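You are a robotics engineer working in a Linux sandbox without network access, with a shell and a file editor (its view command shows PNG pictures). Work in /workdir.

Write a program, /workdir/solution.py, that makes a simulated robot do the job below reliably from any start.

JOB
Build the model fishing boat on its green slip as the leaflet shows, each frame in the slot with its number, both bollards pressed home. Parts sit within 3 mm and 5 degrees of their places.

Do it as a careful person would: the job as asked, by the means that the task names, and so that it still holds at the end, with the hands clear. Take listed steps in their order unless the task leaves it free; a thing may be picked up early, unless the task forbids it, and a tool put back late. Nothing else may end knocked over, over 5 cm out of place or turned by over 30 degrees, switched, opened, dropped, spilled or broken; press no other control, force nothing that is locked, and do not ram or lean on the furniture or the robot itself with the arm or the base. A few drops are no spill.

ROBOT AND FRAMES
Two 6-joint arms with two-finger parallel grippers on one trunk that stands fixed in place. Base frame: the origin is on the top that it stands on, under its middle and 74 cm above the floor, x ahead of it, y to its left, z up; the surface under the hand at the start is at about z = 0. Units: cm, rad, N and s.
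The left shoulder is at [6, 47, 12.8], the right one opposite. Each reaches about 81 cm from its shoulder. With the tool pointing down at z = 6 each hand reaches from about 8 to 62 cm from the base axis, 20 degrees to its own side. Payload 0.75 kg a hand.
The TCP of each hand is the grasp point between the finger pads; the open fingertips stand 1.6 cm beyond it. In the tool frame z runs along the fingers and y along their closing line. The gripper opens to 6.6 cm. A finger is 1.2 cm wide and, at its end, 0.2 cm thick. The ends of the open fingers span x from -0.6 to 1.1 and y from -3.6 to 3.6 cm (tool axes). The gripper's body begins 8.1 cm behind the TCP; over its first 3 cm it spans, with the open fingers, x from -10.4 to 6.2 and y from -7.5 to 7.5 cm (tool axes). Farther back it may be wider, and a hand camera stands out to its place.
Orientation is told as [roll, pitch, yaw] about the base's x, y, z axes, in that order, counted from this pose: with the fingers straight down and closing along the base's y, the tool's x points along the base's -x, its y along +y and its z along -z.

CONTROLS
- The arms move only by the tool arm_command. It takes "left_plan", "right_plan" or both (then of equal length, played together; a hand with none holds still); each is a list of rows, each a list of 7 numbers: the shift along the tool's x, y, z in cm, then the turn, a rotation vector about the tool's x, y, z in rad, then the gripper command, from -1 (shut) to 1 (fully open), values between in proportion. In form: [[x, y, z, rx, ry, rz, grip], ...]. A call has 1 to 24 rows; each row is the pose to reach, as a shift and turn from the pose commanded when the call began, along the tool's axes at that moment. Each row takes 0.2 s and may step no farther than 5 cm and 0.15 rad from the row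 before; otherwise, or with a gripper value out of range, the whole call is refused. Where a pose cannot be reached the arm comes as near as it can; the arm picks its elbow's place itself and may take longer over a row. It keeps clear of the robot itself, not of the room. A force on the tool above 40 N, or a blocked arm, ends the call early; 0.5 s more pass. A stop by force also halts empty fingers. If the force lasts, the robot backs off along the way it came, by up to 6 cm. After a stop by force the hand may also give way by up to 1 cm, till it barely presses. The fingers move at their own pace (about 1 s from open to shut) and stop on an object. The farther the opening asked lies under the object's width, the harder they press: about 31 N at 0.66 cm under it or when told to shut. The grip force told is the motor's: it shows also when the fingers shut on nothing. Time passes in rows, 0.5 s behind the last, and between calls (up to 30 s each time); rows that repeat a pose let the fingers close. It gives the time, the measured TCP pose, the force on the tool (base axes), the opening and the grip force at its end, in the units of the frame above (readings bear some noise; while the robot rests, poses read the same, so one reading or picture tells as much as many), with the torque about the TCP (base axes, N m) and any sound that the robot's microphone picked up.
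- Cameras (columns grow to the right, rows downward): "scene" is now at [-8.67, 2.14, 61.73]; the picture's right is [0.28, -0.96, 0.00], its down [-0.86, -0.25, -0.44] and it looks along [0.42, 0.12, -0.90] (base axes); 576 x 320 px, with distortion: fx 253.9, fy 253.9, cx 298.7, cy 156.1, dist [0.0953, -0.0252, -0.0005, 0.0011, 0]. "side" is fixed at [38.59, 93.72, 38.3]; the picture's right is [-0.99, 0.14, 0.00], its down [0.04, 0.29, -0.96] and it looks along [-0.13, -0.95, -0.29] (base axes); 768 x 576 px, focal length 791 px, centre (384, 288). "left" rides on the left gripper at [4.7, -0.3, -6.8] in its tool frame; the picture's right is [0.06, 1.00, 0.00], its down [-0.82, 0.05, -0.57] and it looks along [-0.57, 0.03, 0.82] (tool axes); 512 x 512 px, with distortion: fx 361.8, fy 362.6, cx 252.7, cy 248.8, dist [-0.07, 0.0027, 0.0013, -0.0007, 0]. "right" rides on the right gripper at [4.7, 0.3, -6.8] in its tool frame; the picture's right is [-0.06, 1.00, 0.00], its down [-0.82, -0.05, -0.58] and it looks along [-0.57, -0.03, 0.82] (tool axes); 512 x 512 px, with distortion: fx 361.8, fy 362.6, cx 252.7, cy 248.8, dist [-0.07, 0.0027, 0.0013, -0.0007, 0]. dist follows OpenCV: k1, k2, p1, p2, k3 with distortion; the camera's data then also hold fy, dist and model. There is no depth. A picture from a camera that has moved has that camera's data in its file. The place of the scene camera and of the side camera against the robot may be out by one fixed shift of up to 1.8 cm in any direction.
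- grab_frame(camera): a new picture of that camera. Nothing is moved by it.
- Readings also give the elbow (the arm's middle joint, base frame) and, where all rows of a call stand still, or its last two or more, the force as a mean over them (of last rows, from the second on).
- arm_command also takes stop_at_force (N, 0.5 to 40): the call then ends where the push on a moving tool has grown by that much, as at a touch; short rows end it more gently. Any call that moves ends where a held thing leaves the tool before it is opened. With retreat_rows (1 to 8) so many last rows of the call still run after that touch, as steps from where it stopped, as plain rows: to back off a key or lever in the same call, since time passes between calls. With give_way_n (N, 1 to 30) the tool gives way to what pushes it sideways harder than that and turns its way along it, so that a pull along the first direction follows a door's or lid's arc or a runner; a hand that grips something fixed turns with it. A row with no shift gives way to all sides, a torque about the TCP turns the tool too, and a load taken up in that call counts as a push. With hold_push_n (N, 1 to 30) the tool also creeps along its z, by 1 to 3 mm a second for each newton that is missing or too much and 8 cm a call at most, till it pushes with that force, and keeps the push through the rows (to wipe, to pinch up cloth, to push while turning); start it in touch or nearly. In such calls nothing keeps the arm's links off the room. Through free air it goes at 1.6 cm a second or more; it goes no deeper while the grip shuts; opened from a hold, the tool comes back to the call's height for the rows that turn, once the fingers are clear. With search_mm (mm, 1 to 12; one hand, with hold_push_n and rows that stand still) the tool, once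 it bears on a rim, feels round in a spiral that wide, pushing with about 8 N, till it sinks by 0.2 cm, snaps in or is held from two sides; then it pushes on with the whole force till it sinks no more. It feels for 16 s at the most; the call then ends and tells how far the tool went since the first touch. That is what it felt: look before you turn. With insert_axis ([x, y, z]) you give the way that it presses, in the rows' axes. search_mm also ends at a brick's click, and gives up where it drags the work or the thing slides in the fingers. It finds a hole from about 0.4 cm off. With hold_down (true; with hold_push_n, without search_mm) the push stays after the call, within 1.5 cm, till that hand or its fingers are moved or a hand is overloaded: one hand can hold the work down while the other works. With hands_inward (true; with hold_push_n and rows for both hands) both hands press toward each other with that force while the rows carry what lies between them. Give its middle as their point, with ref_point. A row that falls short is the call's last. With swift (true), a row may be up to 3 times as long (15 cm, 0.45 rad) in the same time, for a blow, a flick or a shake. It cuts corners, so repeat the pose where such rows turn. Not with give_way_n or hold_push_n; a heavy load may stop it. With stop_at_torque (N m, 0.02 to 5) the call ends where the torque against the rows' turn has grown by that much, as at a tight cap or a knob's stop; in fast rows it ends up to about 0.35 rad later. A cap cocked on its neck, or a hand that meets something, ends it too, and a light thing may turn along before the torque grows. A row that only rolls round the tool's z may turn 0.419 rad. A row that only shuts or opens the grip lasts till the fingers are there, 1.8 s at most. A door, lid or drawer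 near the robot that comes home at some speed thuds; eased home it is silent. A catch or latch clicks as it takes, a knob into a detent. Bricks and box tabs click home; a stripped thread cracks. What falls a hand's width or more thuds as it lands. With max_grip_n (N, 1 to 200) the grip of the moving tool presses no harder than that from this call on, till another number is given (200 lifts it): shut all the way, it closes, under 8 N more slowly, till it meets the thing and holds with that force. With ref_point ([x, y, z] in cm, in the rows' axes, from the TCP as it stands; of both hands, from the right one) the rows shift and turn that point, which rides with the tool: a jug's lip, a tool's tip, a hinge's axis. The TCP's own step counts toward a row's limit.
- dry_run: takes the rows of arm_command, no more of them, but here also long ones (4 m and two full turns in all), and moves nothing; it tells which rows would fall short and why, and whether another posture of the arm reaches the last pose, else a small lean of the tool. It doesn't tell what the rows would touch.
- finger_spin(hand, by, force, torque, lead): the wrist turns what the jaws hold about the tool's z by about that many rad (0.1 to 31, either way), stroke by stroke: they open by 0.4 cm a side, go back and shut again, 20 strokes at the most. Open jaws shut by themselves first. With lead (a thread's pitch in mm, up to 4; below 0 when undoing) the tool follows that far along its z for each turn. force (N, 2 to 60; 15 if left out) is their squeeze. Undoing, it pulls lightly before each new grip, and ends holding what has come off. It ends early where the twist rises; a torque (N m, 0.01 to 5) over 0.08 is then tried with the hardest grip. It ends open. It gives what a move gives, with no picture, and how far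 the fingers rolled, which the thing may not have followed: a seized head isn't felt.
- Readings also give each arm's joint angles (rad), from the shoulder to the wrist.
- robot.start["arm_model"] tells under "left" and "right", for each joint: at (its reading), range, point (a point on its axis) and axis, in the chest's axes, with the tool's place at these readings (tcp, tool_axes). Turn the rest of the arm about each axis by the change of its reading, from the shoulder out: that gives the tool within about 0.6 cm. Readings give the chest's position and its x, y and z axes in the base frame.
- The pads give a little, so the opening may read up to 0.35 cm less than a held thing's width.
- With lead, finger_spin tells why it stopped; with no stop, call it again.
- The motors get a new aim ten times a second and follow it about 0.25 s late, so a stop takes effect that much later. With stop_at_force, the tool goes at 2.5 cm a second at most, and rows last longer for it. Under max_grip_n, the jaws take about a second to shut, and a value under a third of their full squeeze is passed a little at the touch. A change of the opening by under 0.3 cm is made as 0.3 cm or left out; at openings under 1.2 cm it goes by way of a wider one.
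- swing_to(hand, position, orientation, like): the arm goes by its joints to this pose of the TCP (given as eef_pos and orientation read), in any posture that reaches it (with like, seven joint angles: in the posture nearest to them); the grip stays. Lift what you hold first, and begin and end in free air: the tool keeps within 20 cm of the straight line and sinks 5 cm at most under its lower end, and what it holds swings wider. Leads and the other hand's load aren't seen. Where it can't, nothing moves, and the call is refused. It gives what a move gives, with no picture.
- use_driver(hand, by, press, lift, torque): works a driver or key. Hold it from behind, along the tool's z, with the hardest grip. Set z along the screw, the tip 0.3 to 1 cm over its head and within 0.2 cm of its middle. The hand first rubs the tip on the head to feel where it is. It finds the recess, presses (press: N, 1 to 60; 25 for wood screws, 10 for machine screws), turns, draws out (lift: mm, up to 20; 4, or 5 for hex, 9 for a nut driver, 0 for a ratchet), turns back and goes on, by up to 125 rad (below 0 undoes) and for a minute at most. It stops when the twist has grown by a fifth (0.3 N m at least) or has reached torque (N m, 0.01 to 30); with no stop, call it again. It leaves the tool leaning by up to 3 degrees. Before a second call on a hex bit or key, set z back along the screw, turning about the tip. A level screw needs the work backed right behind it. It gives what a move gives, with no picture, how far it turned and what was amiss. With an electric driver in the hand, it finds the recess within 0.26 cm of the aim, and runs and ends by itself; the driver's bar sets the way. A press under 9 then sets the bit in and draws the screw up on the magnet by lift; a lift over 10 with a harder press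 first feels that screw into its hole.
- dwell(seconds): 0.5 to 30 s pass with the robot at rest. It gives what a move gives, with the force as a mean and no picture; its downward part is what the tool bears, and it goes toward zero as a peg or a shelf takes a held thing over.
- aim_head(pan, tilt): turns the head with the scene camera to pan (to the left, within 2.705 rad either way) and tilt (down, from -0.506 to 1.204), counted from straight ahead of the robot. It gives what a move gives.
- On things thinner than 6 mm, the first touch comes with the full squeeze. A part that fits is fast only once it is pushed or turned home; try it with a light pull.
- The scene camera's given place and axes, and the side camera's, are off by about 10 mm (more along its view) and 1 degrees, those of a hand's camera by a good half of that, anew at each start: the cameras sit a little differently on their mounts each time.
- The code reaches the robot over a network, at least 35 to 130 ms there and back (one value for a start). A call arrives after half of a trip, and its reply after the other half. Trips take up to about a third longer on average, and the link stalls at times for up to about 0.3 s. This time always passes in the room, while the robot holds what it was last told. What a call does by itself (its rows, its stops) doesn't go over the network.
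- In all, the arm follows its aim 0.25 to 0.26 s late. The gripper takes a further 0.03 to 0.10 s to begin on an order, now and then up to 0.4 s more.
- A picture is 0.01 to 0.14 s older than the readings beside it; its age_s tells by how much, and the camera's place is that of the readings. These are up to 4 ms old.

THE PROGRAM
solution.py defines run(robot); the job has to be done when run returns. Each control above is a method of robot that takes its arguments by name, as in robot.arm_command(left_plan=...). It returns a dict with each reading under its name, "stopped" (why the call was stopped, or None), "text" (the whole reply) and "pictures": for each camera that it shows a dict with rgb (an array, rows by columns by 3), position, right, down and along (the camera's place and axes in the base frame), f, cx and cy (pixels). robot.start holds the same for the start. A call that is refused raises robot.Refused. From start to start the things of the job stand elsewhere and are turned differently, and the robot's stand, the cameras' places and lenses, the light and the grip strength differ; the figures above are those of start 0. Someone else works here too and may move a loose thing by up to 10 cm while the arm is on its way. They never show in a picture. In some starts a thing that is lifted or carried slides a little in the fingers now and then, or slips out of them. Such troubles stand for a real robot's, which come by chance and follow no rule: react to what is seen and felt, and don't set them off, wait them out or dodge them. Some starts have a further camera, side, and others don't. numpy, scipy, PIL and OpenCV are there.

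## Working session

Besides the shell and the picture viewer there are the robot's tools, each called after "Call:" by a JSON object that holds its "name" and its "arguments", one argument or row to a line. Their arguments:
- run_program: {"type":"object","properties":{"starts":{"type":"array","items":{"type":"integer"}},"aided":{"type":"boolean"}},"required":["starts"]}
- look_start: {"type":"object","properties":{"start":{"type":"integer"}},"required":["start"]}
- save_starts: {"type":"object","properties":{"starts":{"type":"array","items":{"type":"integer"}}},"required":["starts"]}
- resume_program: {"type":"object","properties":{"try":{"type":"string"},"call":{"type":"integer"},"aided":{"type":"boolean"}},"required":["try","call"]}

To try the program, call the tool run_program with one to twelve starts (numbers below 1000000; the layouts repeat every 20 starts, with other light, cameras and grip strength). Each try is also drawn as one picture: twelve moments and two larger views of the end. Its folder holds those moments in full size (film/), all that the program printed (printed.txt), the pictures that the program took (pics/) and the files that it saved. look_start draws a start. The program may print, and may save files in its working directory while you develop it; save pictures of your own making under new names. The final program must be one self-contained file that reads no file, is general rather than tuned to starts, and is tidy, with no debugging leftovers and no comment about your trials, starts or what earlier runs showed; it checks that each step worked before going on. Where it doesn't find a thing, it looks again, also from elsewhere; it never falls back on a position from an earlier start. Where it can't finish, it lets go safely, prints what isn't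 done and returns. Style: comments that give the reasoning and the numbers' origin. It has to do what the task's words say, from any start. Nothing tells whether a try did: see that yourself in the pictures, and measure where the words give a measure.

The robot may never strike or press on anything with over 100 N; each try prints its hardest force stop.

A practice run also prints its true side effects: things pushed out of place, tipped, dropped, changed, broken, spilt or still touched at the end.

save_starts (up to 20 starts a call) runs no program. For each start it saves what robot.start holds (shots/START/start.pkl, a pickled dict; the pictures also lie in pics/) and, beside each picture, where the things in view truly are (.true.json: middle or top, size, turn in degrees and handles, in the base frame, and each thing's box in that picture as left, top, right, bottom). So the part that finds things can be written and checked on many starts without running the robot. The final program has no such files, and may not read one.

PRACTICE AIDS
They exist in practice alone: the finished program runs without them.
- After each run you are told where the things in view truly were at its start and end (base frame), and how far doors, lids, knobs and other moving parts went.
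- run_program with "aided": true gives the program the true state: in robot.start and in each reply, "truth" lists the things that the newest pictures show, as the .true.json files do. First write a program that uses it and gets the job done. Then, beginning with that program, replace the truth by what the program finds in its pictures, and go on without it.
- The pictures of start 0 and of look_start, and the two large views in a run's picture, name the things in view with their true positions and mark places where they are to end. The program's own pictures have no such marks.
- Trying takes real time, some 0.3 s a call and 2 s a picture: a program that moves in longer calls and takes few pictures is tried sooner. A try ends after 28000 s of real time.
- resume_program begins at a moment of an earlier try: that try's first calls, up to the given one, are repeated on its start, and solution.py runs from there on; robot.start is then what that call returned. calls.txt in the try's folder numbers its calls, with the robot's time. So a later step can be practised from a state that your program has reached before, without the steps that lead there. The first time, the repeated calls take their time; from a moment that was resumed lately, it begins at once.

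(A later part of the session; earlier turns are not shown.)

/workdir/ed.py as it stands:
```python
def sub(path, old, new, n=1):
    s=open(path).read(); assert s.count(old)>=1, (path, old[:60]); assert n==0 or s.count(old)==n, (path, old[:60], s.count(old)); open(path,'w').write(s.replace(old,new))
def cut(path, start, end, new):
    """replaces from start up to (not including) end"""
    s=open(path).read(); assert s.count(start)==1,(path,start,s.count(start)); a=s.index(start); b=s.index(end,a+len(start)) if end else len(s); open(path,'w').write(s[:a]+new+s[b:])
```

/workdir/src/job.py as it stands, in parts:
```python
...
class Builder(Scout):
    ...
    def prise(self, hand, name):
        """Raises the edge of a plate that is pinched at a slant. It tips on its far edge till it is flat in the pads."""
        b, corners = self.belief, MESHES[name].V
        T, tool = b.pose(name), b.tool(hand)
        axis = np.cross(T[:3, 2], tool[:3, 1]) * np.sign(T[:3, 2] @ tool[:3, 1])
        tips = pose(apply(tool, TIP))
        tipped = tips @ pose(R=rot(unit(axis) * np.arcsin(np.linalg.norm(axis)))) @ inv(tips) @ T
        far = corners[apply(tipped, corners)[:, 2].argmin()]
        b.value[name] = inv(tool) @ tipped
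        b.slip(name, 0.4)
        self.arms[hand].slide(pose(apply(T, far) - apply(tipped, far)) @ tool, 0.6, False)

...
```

```bash
cd /workdir && cat src/job.py | sed -n 420,760p | cut -c1-200
```

```text
        mate, _, rims = JOINTS[name]
        long, pin = max(REACH[kind(name)]) > 5, kind(name) in PINS
        near = 0.07 if long else 0.04 if pin else 0.05

        def place(height):
            return self.seat(name) @ turn @ pose((0, 0, height))

        def tool(height):
            return place(height) @ inv(b.value[name])

        def off(T):
            """How far the ends of the part are beside those of the pose T, and how high above them."""
            d = apply(inv(T) @ b.pose(name), ends(name)) - ends(name)
            debug('      off', (d * 10).round(1).tolist(), arm.reply[hand + '_contact_force'], 'grip', fmt(difference(inv(grip), inv(b.value[name]))))
            return np.linalg.norm(d[:, :2], axis=1).max(), d[:, 2].max()

        def look(*cameras):
            for camera in cameras:
                self.expect(camera, name)

        def level():
            """How high the part is after a touch, which may have moved it in the fingers and the boat too."""
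            b.loosen(name, 0.03, (0.01, 0.03 if pin else 0.01, 0.01), b.tool(hand) @ pose(TIP))
            b.jog(0.03)
            look(*(hand, eye) if pin else (eye,))
            aside, height = off(place(0))
            # A part that has sunk beside its seat counts as held up.
            return height if aside < 0.6 else max(height, rims[0])

        def sink(height):
            """Lowers the part to this height, or presses with about 1 N for each missing mm; tells where it has got."""
            depth = apply(inv(place(height)), b.pose(name)[:3, 3])[2]
            debug('      sink', round(depth, 2))
            if depth > (0.7 if long else 1.1):
                arm.slide(tool(height), 0.3, False)
            else:
                arm.lower(b.pose(name)[:3, 3], max(depth, 0.1))
            return level()

        def hover(rim, aside):
            """The pose from which the shoulder alone takes the part squarely over the rim."""
            goal = aside @ place(rim - 0.1)
            return arm.arc(goal[:3, 3], 0.45) @ goal

        def enter(rim, aside):
            arm.slide(hover(rim, aside) @ inv(b.value[name]), 0.3)
            for _ in range(3):
                arm.align(apply(b.value[name], ends(name)), apply(hover(rim, aside), ends(name)), near)
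                look(hand, eye)
                if off(hover(rim, aside))[0] < 1.5 * near:
                    break
            arm.take_up(b.pose(name)[:3, 3])
            height = sink(rim - 0.45)
            # The lead-ins are 0.2 cm deep. A part that has got into them is worth a little more force.
            if rim - 0.3 < height < rim - 0.1:
                height = sink(rim - 0.6)
            return height

        way = b.solve(hand, np.array([tool(rims[0] + 4.5), tool(rims[0] + 1.6), tool(0), tool(0) @ BACK]))
        way = way[int(slack(way[0]) < 0.1 or np.abs(way[0] - way[1]).max() > 0.5):]
        self.make_way(eye, name, way)
        self.travel(hand, way[0])
        self.expect(hand, name)
        grip = b.value[name]
        arm.slide(tool(rims[0] + 1.6))
        self.watch(eye, name, way[-3:])
        height = np.inf
        for rim in rims:
            # If it is held up where it should fit, it is tried 0.7 mm to each side.
            for tries, aside in enumerate((np.zeros(3), np.zeros(3), EX, -EX, EY, -EY)):
                if height > rim - 0.3:
                    height = enter(rim, pose(0.07 * aside))
                # Feeling round takes 8 N: the long deck would turn in the fingers, a pin slide off its small socket.
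                if height > rim - 0.3 and name != 'deck' and not pin:
                    arm.feel()
                    b.jog(0.1)
                    height = level()
                if height <= rim - 0.3:
                    break
                arm.slide(pose(1.4 * EZ) @ b.tool(hand), 0.3, False)
                # The view may be what misleads, so a new one is taken now and then.
                if tries % 2 == 0:
                    self.watch(eye, name, way[-3:])
                look(hand, eye)
                if np.linalg.norm(rotvec(inv(grip) @ b.value[name])[:2 if is_round(name) else 3]) > 0.12:
                    raise Trouble('it has turned in the fingers')
            else:
                raise Trouble('it does not go in')
        for depth in (0.1,) if kind(name) == 'bollard' else (0.3, 0.7):
            height = sink(-depth)
            if height < 0.25:
                break
        # Lifting a part that is deep in its seat might lift the boat too. Once let go, it drops the rest of the way.
        if height > max(0.25, rims[-1] - 0.6):
            raise Trouble('it does not go down')
        self.release(hand, name, mate)
        self.look(eye)
        self.look(hand)
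        debug('seated', name, fmt(difference(self.seat(name) @ turn, b.pose(name))), b.doubt(name, mate).round(3))

    def release(self, hand, name, holder):
        b, arm = self.belief, self.arms[hand]
        # The arm first stops pushing, or it would spring forward as the fingers open.
        arm.slide(b.tool(hand), learn=False)
        b.hand_over(name, holder)
        arm.jaws(min(b.width[hand] + SPARE, WIDEST))
        b.loosen(name, 0.05, 0.015)
        arm.slide(b.tool(hand) @ BACK, 1.0)

    def press(self, name):
        """Presses a bollard home with the shut fingertips; the other hand guides them, and sees whether it has sunk."""
        b = self.belief
        head = MESHES[name].V[:, 2].max() * EZ
        G = np.array([pose(head - R @ TIP, R) for R in (axes(-EZ, rot(EZ * angle) @ EY) for angle in AROUND)])
        costs = np.array([self.costs(hand, name, [self.seat(name)], G, np.zeros(len(G)), 3 * EZ)[0] for hand in HANDS])
        if not np.isfinite(costs.min()):
            raise Trouble('neither hand can press it')
        which, k = np.unravel_index(costs.argmin(), costs.shape)
        hand, eye, arm = HANDS[which], HANDS[1 - which], self.arms[HANDS[which]]

        def tool(height):
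            return self.seat(name) @ pose(height * EZ) @ G[k]

        way = b.solve(hand, np.array([tool(3), tool(0)]))
        self.make_way(eye, name, way)
        arm.jaws(0)
        self.travel(hand, way[0])
        self.expect(hand, name)
        self.watch(eye, name, way)
        arm.slide(tool(0.6), 0.3)
        for _ in range(2):
            self.look(eye)
            arm.align(TIP[None], apply(self.seat(name), [head + 0.5 * EZ]), 0.07)
        top = apply(b.pose(name), head)
        arm.lower(top, apply(b.tool(hand), TIP)[2] - top[2])
        # A push fit takes up to 25 N, friction hides some more, and the arm stops at 40 N.
        for _ in range(10):
            arm.push(top, 4)
            force = arm.reply[hand + '_contact_force']
            debug('      press', force, 'tip', ((apply(b.tool(hand), TIP) - top) * 10).round(1))
            if np.linalg.norm(apply(b.tool(hand), TIP) - top) > 1.0:
                raise Trouble('the fingertips have slid off it')
            if force[2] > 29 or np.linalg.norm(force) > 33:
                break
        arm.slide(tool(3), 0.5, False)
        b.loosen(name, (0.01, 0.01, 0.08), 0.01)
        b.jog(0.1)
        for camera in (eye, hand, eye):
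            self.expect(camera, name)
        debug('      pressed', fmt(difference(self.seat(name), b.pose(name))))
        if apply(inv(self.seat(name)) @ b.pose(name), head / 2)[2] - head[2] / 2 > 0.08:
            raise Trouble('it does not go home')

    def fit(self, name, last):
        """Brings a part to its seat in as many grasps as that takes. Dragging it is kept for its last turn."""
        b = self.belief
        for _ in range(8):
            if name not in b.holder:
                raise Trouble('it is nowhere to be seen')
            if self.seated(name):
                if kind(name) == 'bollard':
                    self.press(name)
                return self.fasten(name)
            hand = b.holder[name] if b.holder[name] in HANDS else None
            turn = hand and self.best_seat(hand, name)
            if turn is not None:
                self.put(hand, name, turn)
            elif not hand:
                grasp = self.plan(name)
                if not grasp:
                    dragged = last and self.drag(name)
                    raise Trouble('it had to be dragged' if dragged else 'neither hand can get at it')
                self.take(name, *grasp)
            elif not self.pass_on(hand, name):
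                self.lay_down(hand)
                self.check(name)
        raise Trouble('no grasp leads to its place')

    # When things go wrong

    def back_off(self, hand):
        """Takes a hand out of a tight place: an empty one the way that it came in, a loaded one straight up."""
        b, arm = self.belief, self.arms[hand]
        name = b.held(hand)
        if not name and arm.grip == -1 and b.width[hand] > SHUT:
            arm.jaws(min(b.width[hand] + SPARE, WIDEST))
        if self.room(hand).clearance(b.angles(hand)[None], b.width[hand], self.load(hand), 1.5)[0] < 1.4:
            tool = b.tool(hand)
            for T in [pose(self.lift(name)) @ tool] if name else [tool @ BACK, pose(3 * EZ) @ tool]:
                with suppress(Trouble):
                    return arm.slide(T, 0.6, False)

    def withdraw(self):
        """Brings both arms to rest, the empty ones first, and makes sure of what they were last told."""
        b = self.belief
        hands = sorted(HANDS, key=lambda hand: bool(b.held(hand)))
        for hand in hands:
            self.back_off(hand)
        for hand in hands + hands:
            with suppress(Trouble):
                self.rest(hand)
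        for hand in hands:
            self.rest(hand)
            self.arms[hand].swing(REST)

    def check_grip(self, hand, name):
        """Finds out how a part lies in the fingers. If the hand's camera cannot tell, the part is laid down."""
        b = self.belief
        for scale in (0.3, 1.0, 2.0):
            before = b.copy()
            b.slip(name, scale)
            support = self.look(hand)
            pinch = np.linalg.norm(apply(b.value[name], cloud(MESHES[name], FINE)) - TIP, axis=1).min()
            if not belied(support, name) and pinch < b.width[hand] / 2 + 0.5:
                return
            b.become(before)
        self.lay_down(hand)
        self.check(name)

    def recover(self, name):
        """After a step has failed: gets the arms into free air and finds out where the part is."""
        b = self.belief
        for arm in self.arms.values():
            arm.check_load()
        self.withdraw()
        doubtful = self.check_boat()
        hand = b.holder.get(name)
        if hand in HANDS:
            self.check_grip(hand, name)
        elif hand:
            self.check(name)
        elif name in b.last:
            # It may have dropped back to where it was taken from, or into its seat.
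            self.hunt(name, b.last[name], self.taken.get(name, b.last[name]), self.seat(name))
        else:
            self.seek([name], BEYOND_BOW, 17)
        self.recheck(doubtful)

    def recheck(self, doubtful):
        """Looks anew at parts on the deck that seemed to be gone. One that has left its seat is to be fitted again."""
        for name in ('wheelhouse', *ON_TOP):
            if name in doubtful and name in self.done:
                self.belief.fast.discard(name)
                self.done.remove(name)
                self.check(name)
                debug('recheck', name, self.seated(name))
                if self.seated(name):
                    self.fasten(name)
                    self.done.append(name)

    def persist(self, name, last):
        """Fits a part, and tries again after each mishap; tells whether it is in its place."""
        for attempt in range(10 if last else 4):
            self.whim = 0.5 * attempt
            try:
                if attempt:
                    self.recover(name)
                if JOINTS[name][0] not in ('slip', *self.done) or (attempt and name not in self.belief.holder):
                    break
                self.fit(name, last)
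                return True
            except self.mishaps as trouble:
                debug(*whence(trouble))
                print(f'{name}: {trouble}')
        self.stand_down()
        return False

    def insist(self, step):
        """Carries out a step of looking about, starting over from rest if an arm is stopped on its way."""
        for _ in range(4):
            try:
                return step()
            except self.mishaps as trouble:
                debug(*whence(trouble))
                print(f'Looking about: {trouble}')
                with suppress(*self.mishaps):
                    self.withdraw()
        raise Trouble('the hands cannot look about')

    def review(self):
        """Looks the finished boat over, in case a later move has disturbed one of the parts on top."""
        b, doubtful = self.belief, set()
        placed = [name for name in ON_TOP if name in self.done]
        b.fast -= set(placed)
        for name in placed:
            b.loosen(name, 0.05, 0.015)
        for name in ('bollard 1', 'hatch', 'roof', 'bollard 2'):
            b.jog(0.05)
            support = self.inspect(name if name in placed else 'deck', distances=(20, 30), dips=(20, 60))
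            doubtful |= {part for part in support if belied(support, part)}
        self.recheck(doubtful)
        debug('review', doubtful, {name: np.round(self.misfit(name), 2).tolist() for name in placed if name in b.holder})
        self.done = [name for name in self.done if name not in placed or self.seated(name)]

    def build(self):
        for task in (self.find_board, self.calibrate, self.survey):
            self.insist(task)
        for _ in range(3):
            for count, step in enumerate(STEPS, 1):
                # A part that fails gets a second turn after the others of its step, which may have been in its way.
                for last in (False, True):
                    for name in step:
                        if name not in self.done and self.persist(name, last):
                            self.done.append(name)
                # Nothing can be built on a part that is missing.
                if set().union(*STEPS[:count]) - {*self.done, *ON_TOP}:
                    break
            else:
                self.insist(self.review)
                if len(self.done) == len(JOINTS):
                    return

    def stand_down(self):
        """Lays down whatever is still held, and takes both hands clear."""
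        for hand in HANDS:
            with suppress(*self.mishaps):
                if self.belief.held(hand):
                    self.withdraw()
                    self.lay_down(hand)
        for _ in range(2):
            with suppress(*self.mishaps):
                return self.withdraw()


def run(robot):
    builder = Builder(robot)
    try:
        builder.build()
    except builder.mishaps as trouble:
        print(f'Cannot go on: {trouble}')
    builder.stand_down()
    left = [name for name in JOINTS if name not in builder.done]
    print('Not done: ' + ', '.join(left) if left else 'The boat is built.')
```

```bash
cd /workdir && cat src/arm.py | cut -c1-200
```

```text
from room import *

# ---- Moving the arms ----

SOME_JOINTS = np.arange(1, 64)[:, None] >> np.arange(6) & 1          # every choice of one or more joints
SHUT = 0.15                      # fingers that read less than this hold nothing; the thinnest part is 0.5 cm


class Trouble(Exception):
    """A step did not go as planned."""


class Arm:
    """Drives one arm by its joint angles, since that is where sag and friction act."""

    # From moves in free air (rad): how far each joint hangs under its full load, and trails when it has moved.
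    SAG = np.array([0, -0.027, -0.008, -0.012, -0.010, 0])
    DRAG = np.array([0.004, 0.009, 0.006, 0.0025, 0.002, 0.004])
    STIFFNESS = 25000                  # N cm for each rad by which the shoulder or the elbow is held back

    def __init__(self, robot, belief, hand):
        self.robot, self.belief, self.hand = robot, belief, hand
        self.aim, self.grip, self.reply = belief.q[hand], 1.0, robot.start
        self.trim, self.pull = np.zeros(6), np.zeros(6)

    def note(self, reply):
        self.reply = reply
        for hand in HANDS:
            self.belief.read(hand, joints(reply, hand), reply[hand + '_width'])

    def aims(self, way):
        """The commands that lead the joints from where they are along these true angles."""
        way = np.array(way)
        moves = np.diff(np.vstack([self.belief.angles(self.hand), way]), axis=0)
        self.pull, aims = np.zeros(6), []
        for q, move in zip(way, moves):
            self.pull = (self.pull + move / 0.004).clip(-1, 1)
            q = q - self.belief.error(self.hand, q)
            aims.append(q + self.SAG * Belief.load(self.hand, q) + self.DRAG * self.pull + self.trim)
        return aims

    def swing(self, q):
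        """Goes to these joint readings by an absolute command, so that the commanded pose is known afterwards."""
        T = fk(self.hand, q)
        turn = Rot.from_matrix(T[:3, :3] @ np.diag([-1.0, 1, -1])).as_euler('xyz')
        self.note(self.robot.swing_to(hand=self.hand, position=T[:3, 3].tolist(), orientation=turn.tolist(),
                                      like=np.insert(q, 2, 0).tolist()))
        self.aim, self.pull = q, np.zeros(6)

    def settle(self):
        """Commands the arm to stay where it is. After a stop or a search, its commanded pose may be 2 cm from there."""
        q = self.aim = self.belief.q[self.hand]
        self.swing(q + self.SAG * Belief.load(self.hand, q) + self.trim)

    def play(self, aims, **options):
        """Plays one row for each aim."""
        for k in range(0, len(aims), 24):
            T = fk(self.hand, self.aim)
            rows = [difference(T, fk(self.hand, q)).tolist() + [self.grip] for q in aims[k:k + 24]]
            self.note(self.robot.arm_command(**{self.hand + '_plan': rows}, **options))
            self.aim = aims[k + len(rows) - 1]
            q = self.belief.q[self.hand]
            if self.reply['stopped'] or np.linalg.norm((self.aim - q) * LEVER) > 6:
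                debug('STOP', self.aim.round(2), q.round(2), [l for l in self.reply.get('text', '').split('\n') if not l.startswith(('left_', 'right_', 'chest', 'head'))])
                why, self.trim = self.reply['stopped'] or 'it cannot go on', np.zeros(6)
                self.settle()
                self.check_load()
                raise Trouble(f'the {self.hand} arm stopped short: {why}')

    def check_load(self):
        """Enters the loss of a held part. Fingers that have lost it take about a second to shut."""
        b = self.belief
        name = b.held(self.hand)
        if name:
            b.last[name] = b.pose(name)
            self.note(self.robot.dwell(seconds=1.5))
            if b.width[self.hand] < SHUT:
                print(f'The {name} has left the fingers.')
                b.forget(name)

    def follow(self, way, step):
        """Moves along a close chain of true joint angles, by about step (cm) a row, easing in and out."""
        chain = np.array([self.aim] + self.aims(way))
        T = fk(self.hand, chain)
        length = np.maximum(np.linalg.norm(np.diff(T[:, :3, 3], axis=0), axis=1) / step,
                            np.linalg.norm(rotvec(inv(T[:-1]) @ T[1:]), axis=1) / min(0.05 * step, 0.12))
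        length = np.r_[0, np.cumsum(length + 1e-9)]
        count = int(length[-1]) + 3
        pace = np.minimum(np.minimum(np.arange(1, count + 1), np.arange(count, 0, -1)), 2)
        at = np.cumsum(pace) / pace.sum() * length[-1]
        self.play(list(np.column_stack([np.interp(at, length, column) for column in chain.T])))

    def line(self, T):
        """True joint angles along the straight line from where the tool is to T."""
        start = self.belief.tool(self.hand)
        step = difference(start, T)
        count = int(np.linalg.norm(step * (1, 1, 1, 10, 10, 10)) / 0.3) + 1
        way = self.belief.solve(self.hand, np.array([start @ nudge(step * (k + 1) / count) for k in range(count)]))
        if np.abs(np.diff(np.vstack([self.belief.angles(self.hand), way]), axis=0)).max() > 0.3:
            raise Trouble(f'the {self.hand} arm cannot go straight there')
        return way

    def slide(self, T, step=0.6, learn=True):
        """A straight move. In free air, what it misses by goes into the next command."""
        way = self.line(T)
        moved = np.abs(way[-1] - self.belief.angles(self.hand)) > 0.004
        self.follow(way, step)
        if learn:
            self.trim += (0.6 * np.where(moved, 1, 0.5) * (way[-1] - self.belief.angles(self.hand))).clip(-0.006, 0.006)

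    def inch(self, step):
        """Turns some joints a little. The others are eased to the middle of their dead bands, where they stick."""
        pull, self.pull = self.pull, np.sign(step)
        aim = self.aim + self.DRAG * (self.pull - pull) * (1, 1, 1, 0, 0, 1)
        count = int(np.linalg.norm(step * LEVER) / 0.25) + 1
        # The wrist follows a small turn only with the next shift of the tool, so the shoulder rocks in its dead band.
        rock = np.eye(6)[1] * 0.006 * (-self.pull[1] or 1)
        self.play([aim + step * (k + 1) / count for k in range(count)] + [aim + step + rock, aim + step])

    def levers(self, point):
        """How a point that rides with the tool moves for a radian of each joint."""
        twists = adjoint(self.belief.value['stand']) @ joint_twists(self.hand, self.belief.angles(self.hand))
        return twists[:3] - skew(point) @ twists[3:]

    def align(self, points, goals, near, upright=0.25, tries=15):
        """Brings points of the tool's frame to within near of their goals; a miss in height counts upright times.

        A joint sticks and slips, and lands about 2 mrad off; so each try turns only the joints that are worth it."""
        weights = np.array([1, 1, upright])
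        for _ in range(tries):
            P = apply(self.belief.tool(self.hand), points)
            miss = (goals - P) * weights
            if np.linalg.norm(miss, axis=1).max() < near:
                break
            J = np.concatenate([self.levers(p) * weights[:, None] for p in P] + [2 * np.eye(6)]) * SOME_JOINTS[:, None]
            wanted = np.r_[miss.ravel(), np.zeros(6)]
            steps = np.linalg.pinv(J) @ wanted * SOME_JOINTS
            left = np.einsum('nij,nj->ni', J, steps) - wanted
            step = steps[((left ** 2).sum(1) + (0.002 ** 2 * J ** 2).sum((1, 2))).argmin()]
            self.inch(step)

    def correct(self, T):
        """Makes good what friction has left of a move to T. The tries are few, since the fingers may be blocked."""
        points = np.array([TIP, TIP - 5 * EZ])
        self.align(points, apply(T, points), 0.25, 1, 3)
        if np.linalg.norm(apply(self.belief.tool(self.hand), TIP) - apply(T, TIP)) > 0.5:
            raise Trouble(f'the {self.hand} arm does not get there')

    def lower(self, point, depth):
        """Lowers a point by the shoulder alone. That is about as high as the deck, so the point goes straight down."""
        self.inch(np.eye(6)[1] * depth / -self.levers(point)[2, 1])

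    def take_up(self, point):
        """Lowers a point in small steps till the shoulder follows; its dead band may swallow up to 0.7 cm."""
        height = self.belief.tool(self.hand)[2, 3]
        for _ in range(5):
            self.lower(point, 0.15)
            if self.belief.tool(self.hand)[2, 3] < height - 0.06:
                break

    def arc(self, point, height):
        """The motion that lower undoes: the shoulder alone raises a point by this height."""
        shoulder = self.belief.value['stand'] @ links(self.hand, self.belief.angles(self.hand))[1]
        return shoulder @ pose(R=rot(EY * height / self.levers(point)[2, 1])) @ inv(shoulder)

    def push(self, point, force):
        """Adds to the force with which an upright tool presses down on a point, and adds no force sideways."""
        self.inch(-force * self.levers(point)[2] * (0, 1, 1, 0, 0, 0) / self.STIFFNESS)

    def feel(self):
        """Lets the robot feel round for the hole that a held part rests beside."""
        down = fk(self.hand, self.aim)[:3, :3].T @ -EZ
        self.note(self.robot.arm_command(**{self.hand + '_plan': [[0, 0, 0, 0, 0, 0, self.grip]] * 2},
                                         hold_push_n=4, search_mm=2.5, insert_axis=down.tolist()))
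        debug('      feel', self.reply['stopped'])
        self.settle()

    def wipe(self, shift):
        """Touches down and moves by a level shift, pressing lightly. Friction swallows about the first 1.2 cm."""
        R = self.belief.tool(self.hand)[:3, :3]
        shares = np.r_[np.zeros(6), np.linspace(0, 1 + 1.2 / np.linalg.norm(shift), 18)]
        rows = [[*(share * shift @ R), 0, 0, 0, self.grip] for share in shares]
        self.note(self.robot.arm_command(**{self.hand + '_plan': rows}, hold_push_n=3, insert_axis=(-R[2]).tolist()))
        debug('      wipe', self.reply['stopped'], [l for l in self.reply.get('text', '').split('\n') if not l.startswith(('left_', 'right_', 'chest', 'head'))])
        self.settle()

    def jaws(self, opening):
        grip = float(np.clip(2 * opening / WIDEST - 1, -1, 1))
        if grip != self.grip:
            self.grip = grip
            self.play([self.aim] * 2)

    def shut(self, force):
        self.grip = -1.0
        self.play([self.aim], max_grip_n=force)
        self.play([self.aim] * 2)
```

```bash
cd /workdir && python - <<'EOF'
from ed import *
sub('src/job.py','"""Raises the edge of a plate that is pinched at a slant. It tips on its far edge till it is flat in the pads."""','"""Raises a plate whose edge is pinched at a slant. It tips on its far edge till it is flat in the pads."""')
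EOF
python build.py && cp final.py solution.py && cp final.py final_049.py && cp -r src src_049 && rm -rf runs/047_start162/pics runs/047_start162/o; du -sh runs; python -c "import solution"; python -m pyflakes solution.py 2>&1 | head
```

```text
2969 lines; too long: []
undefined set() unused set()
1020M	runs
python3.13: No module named pyflakes
```

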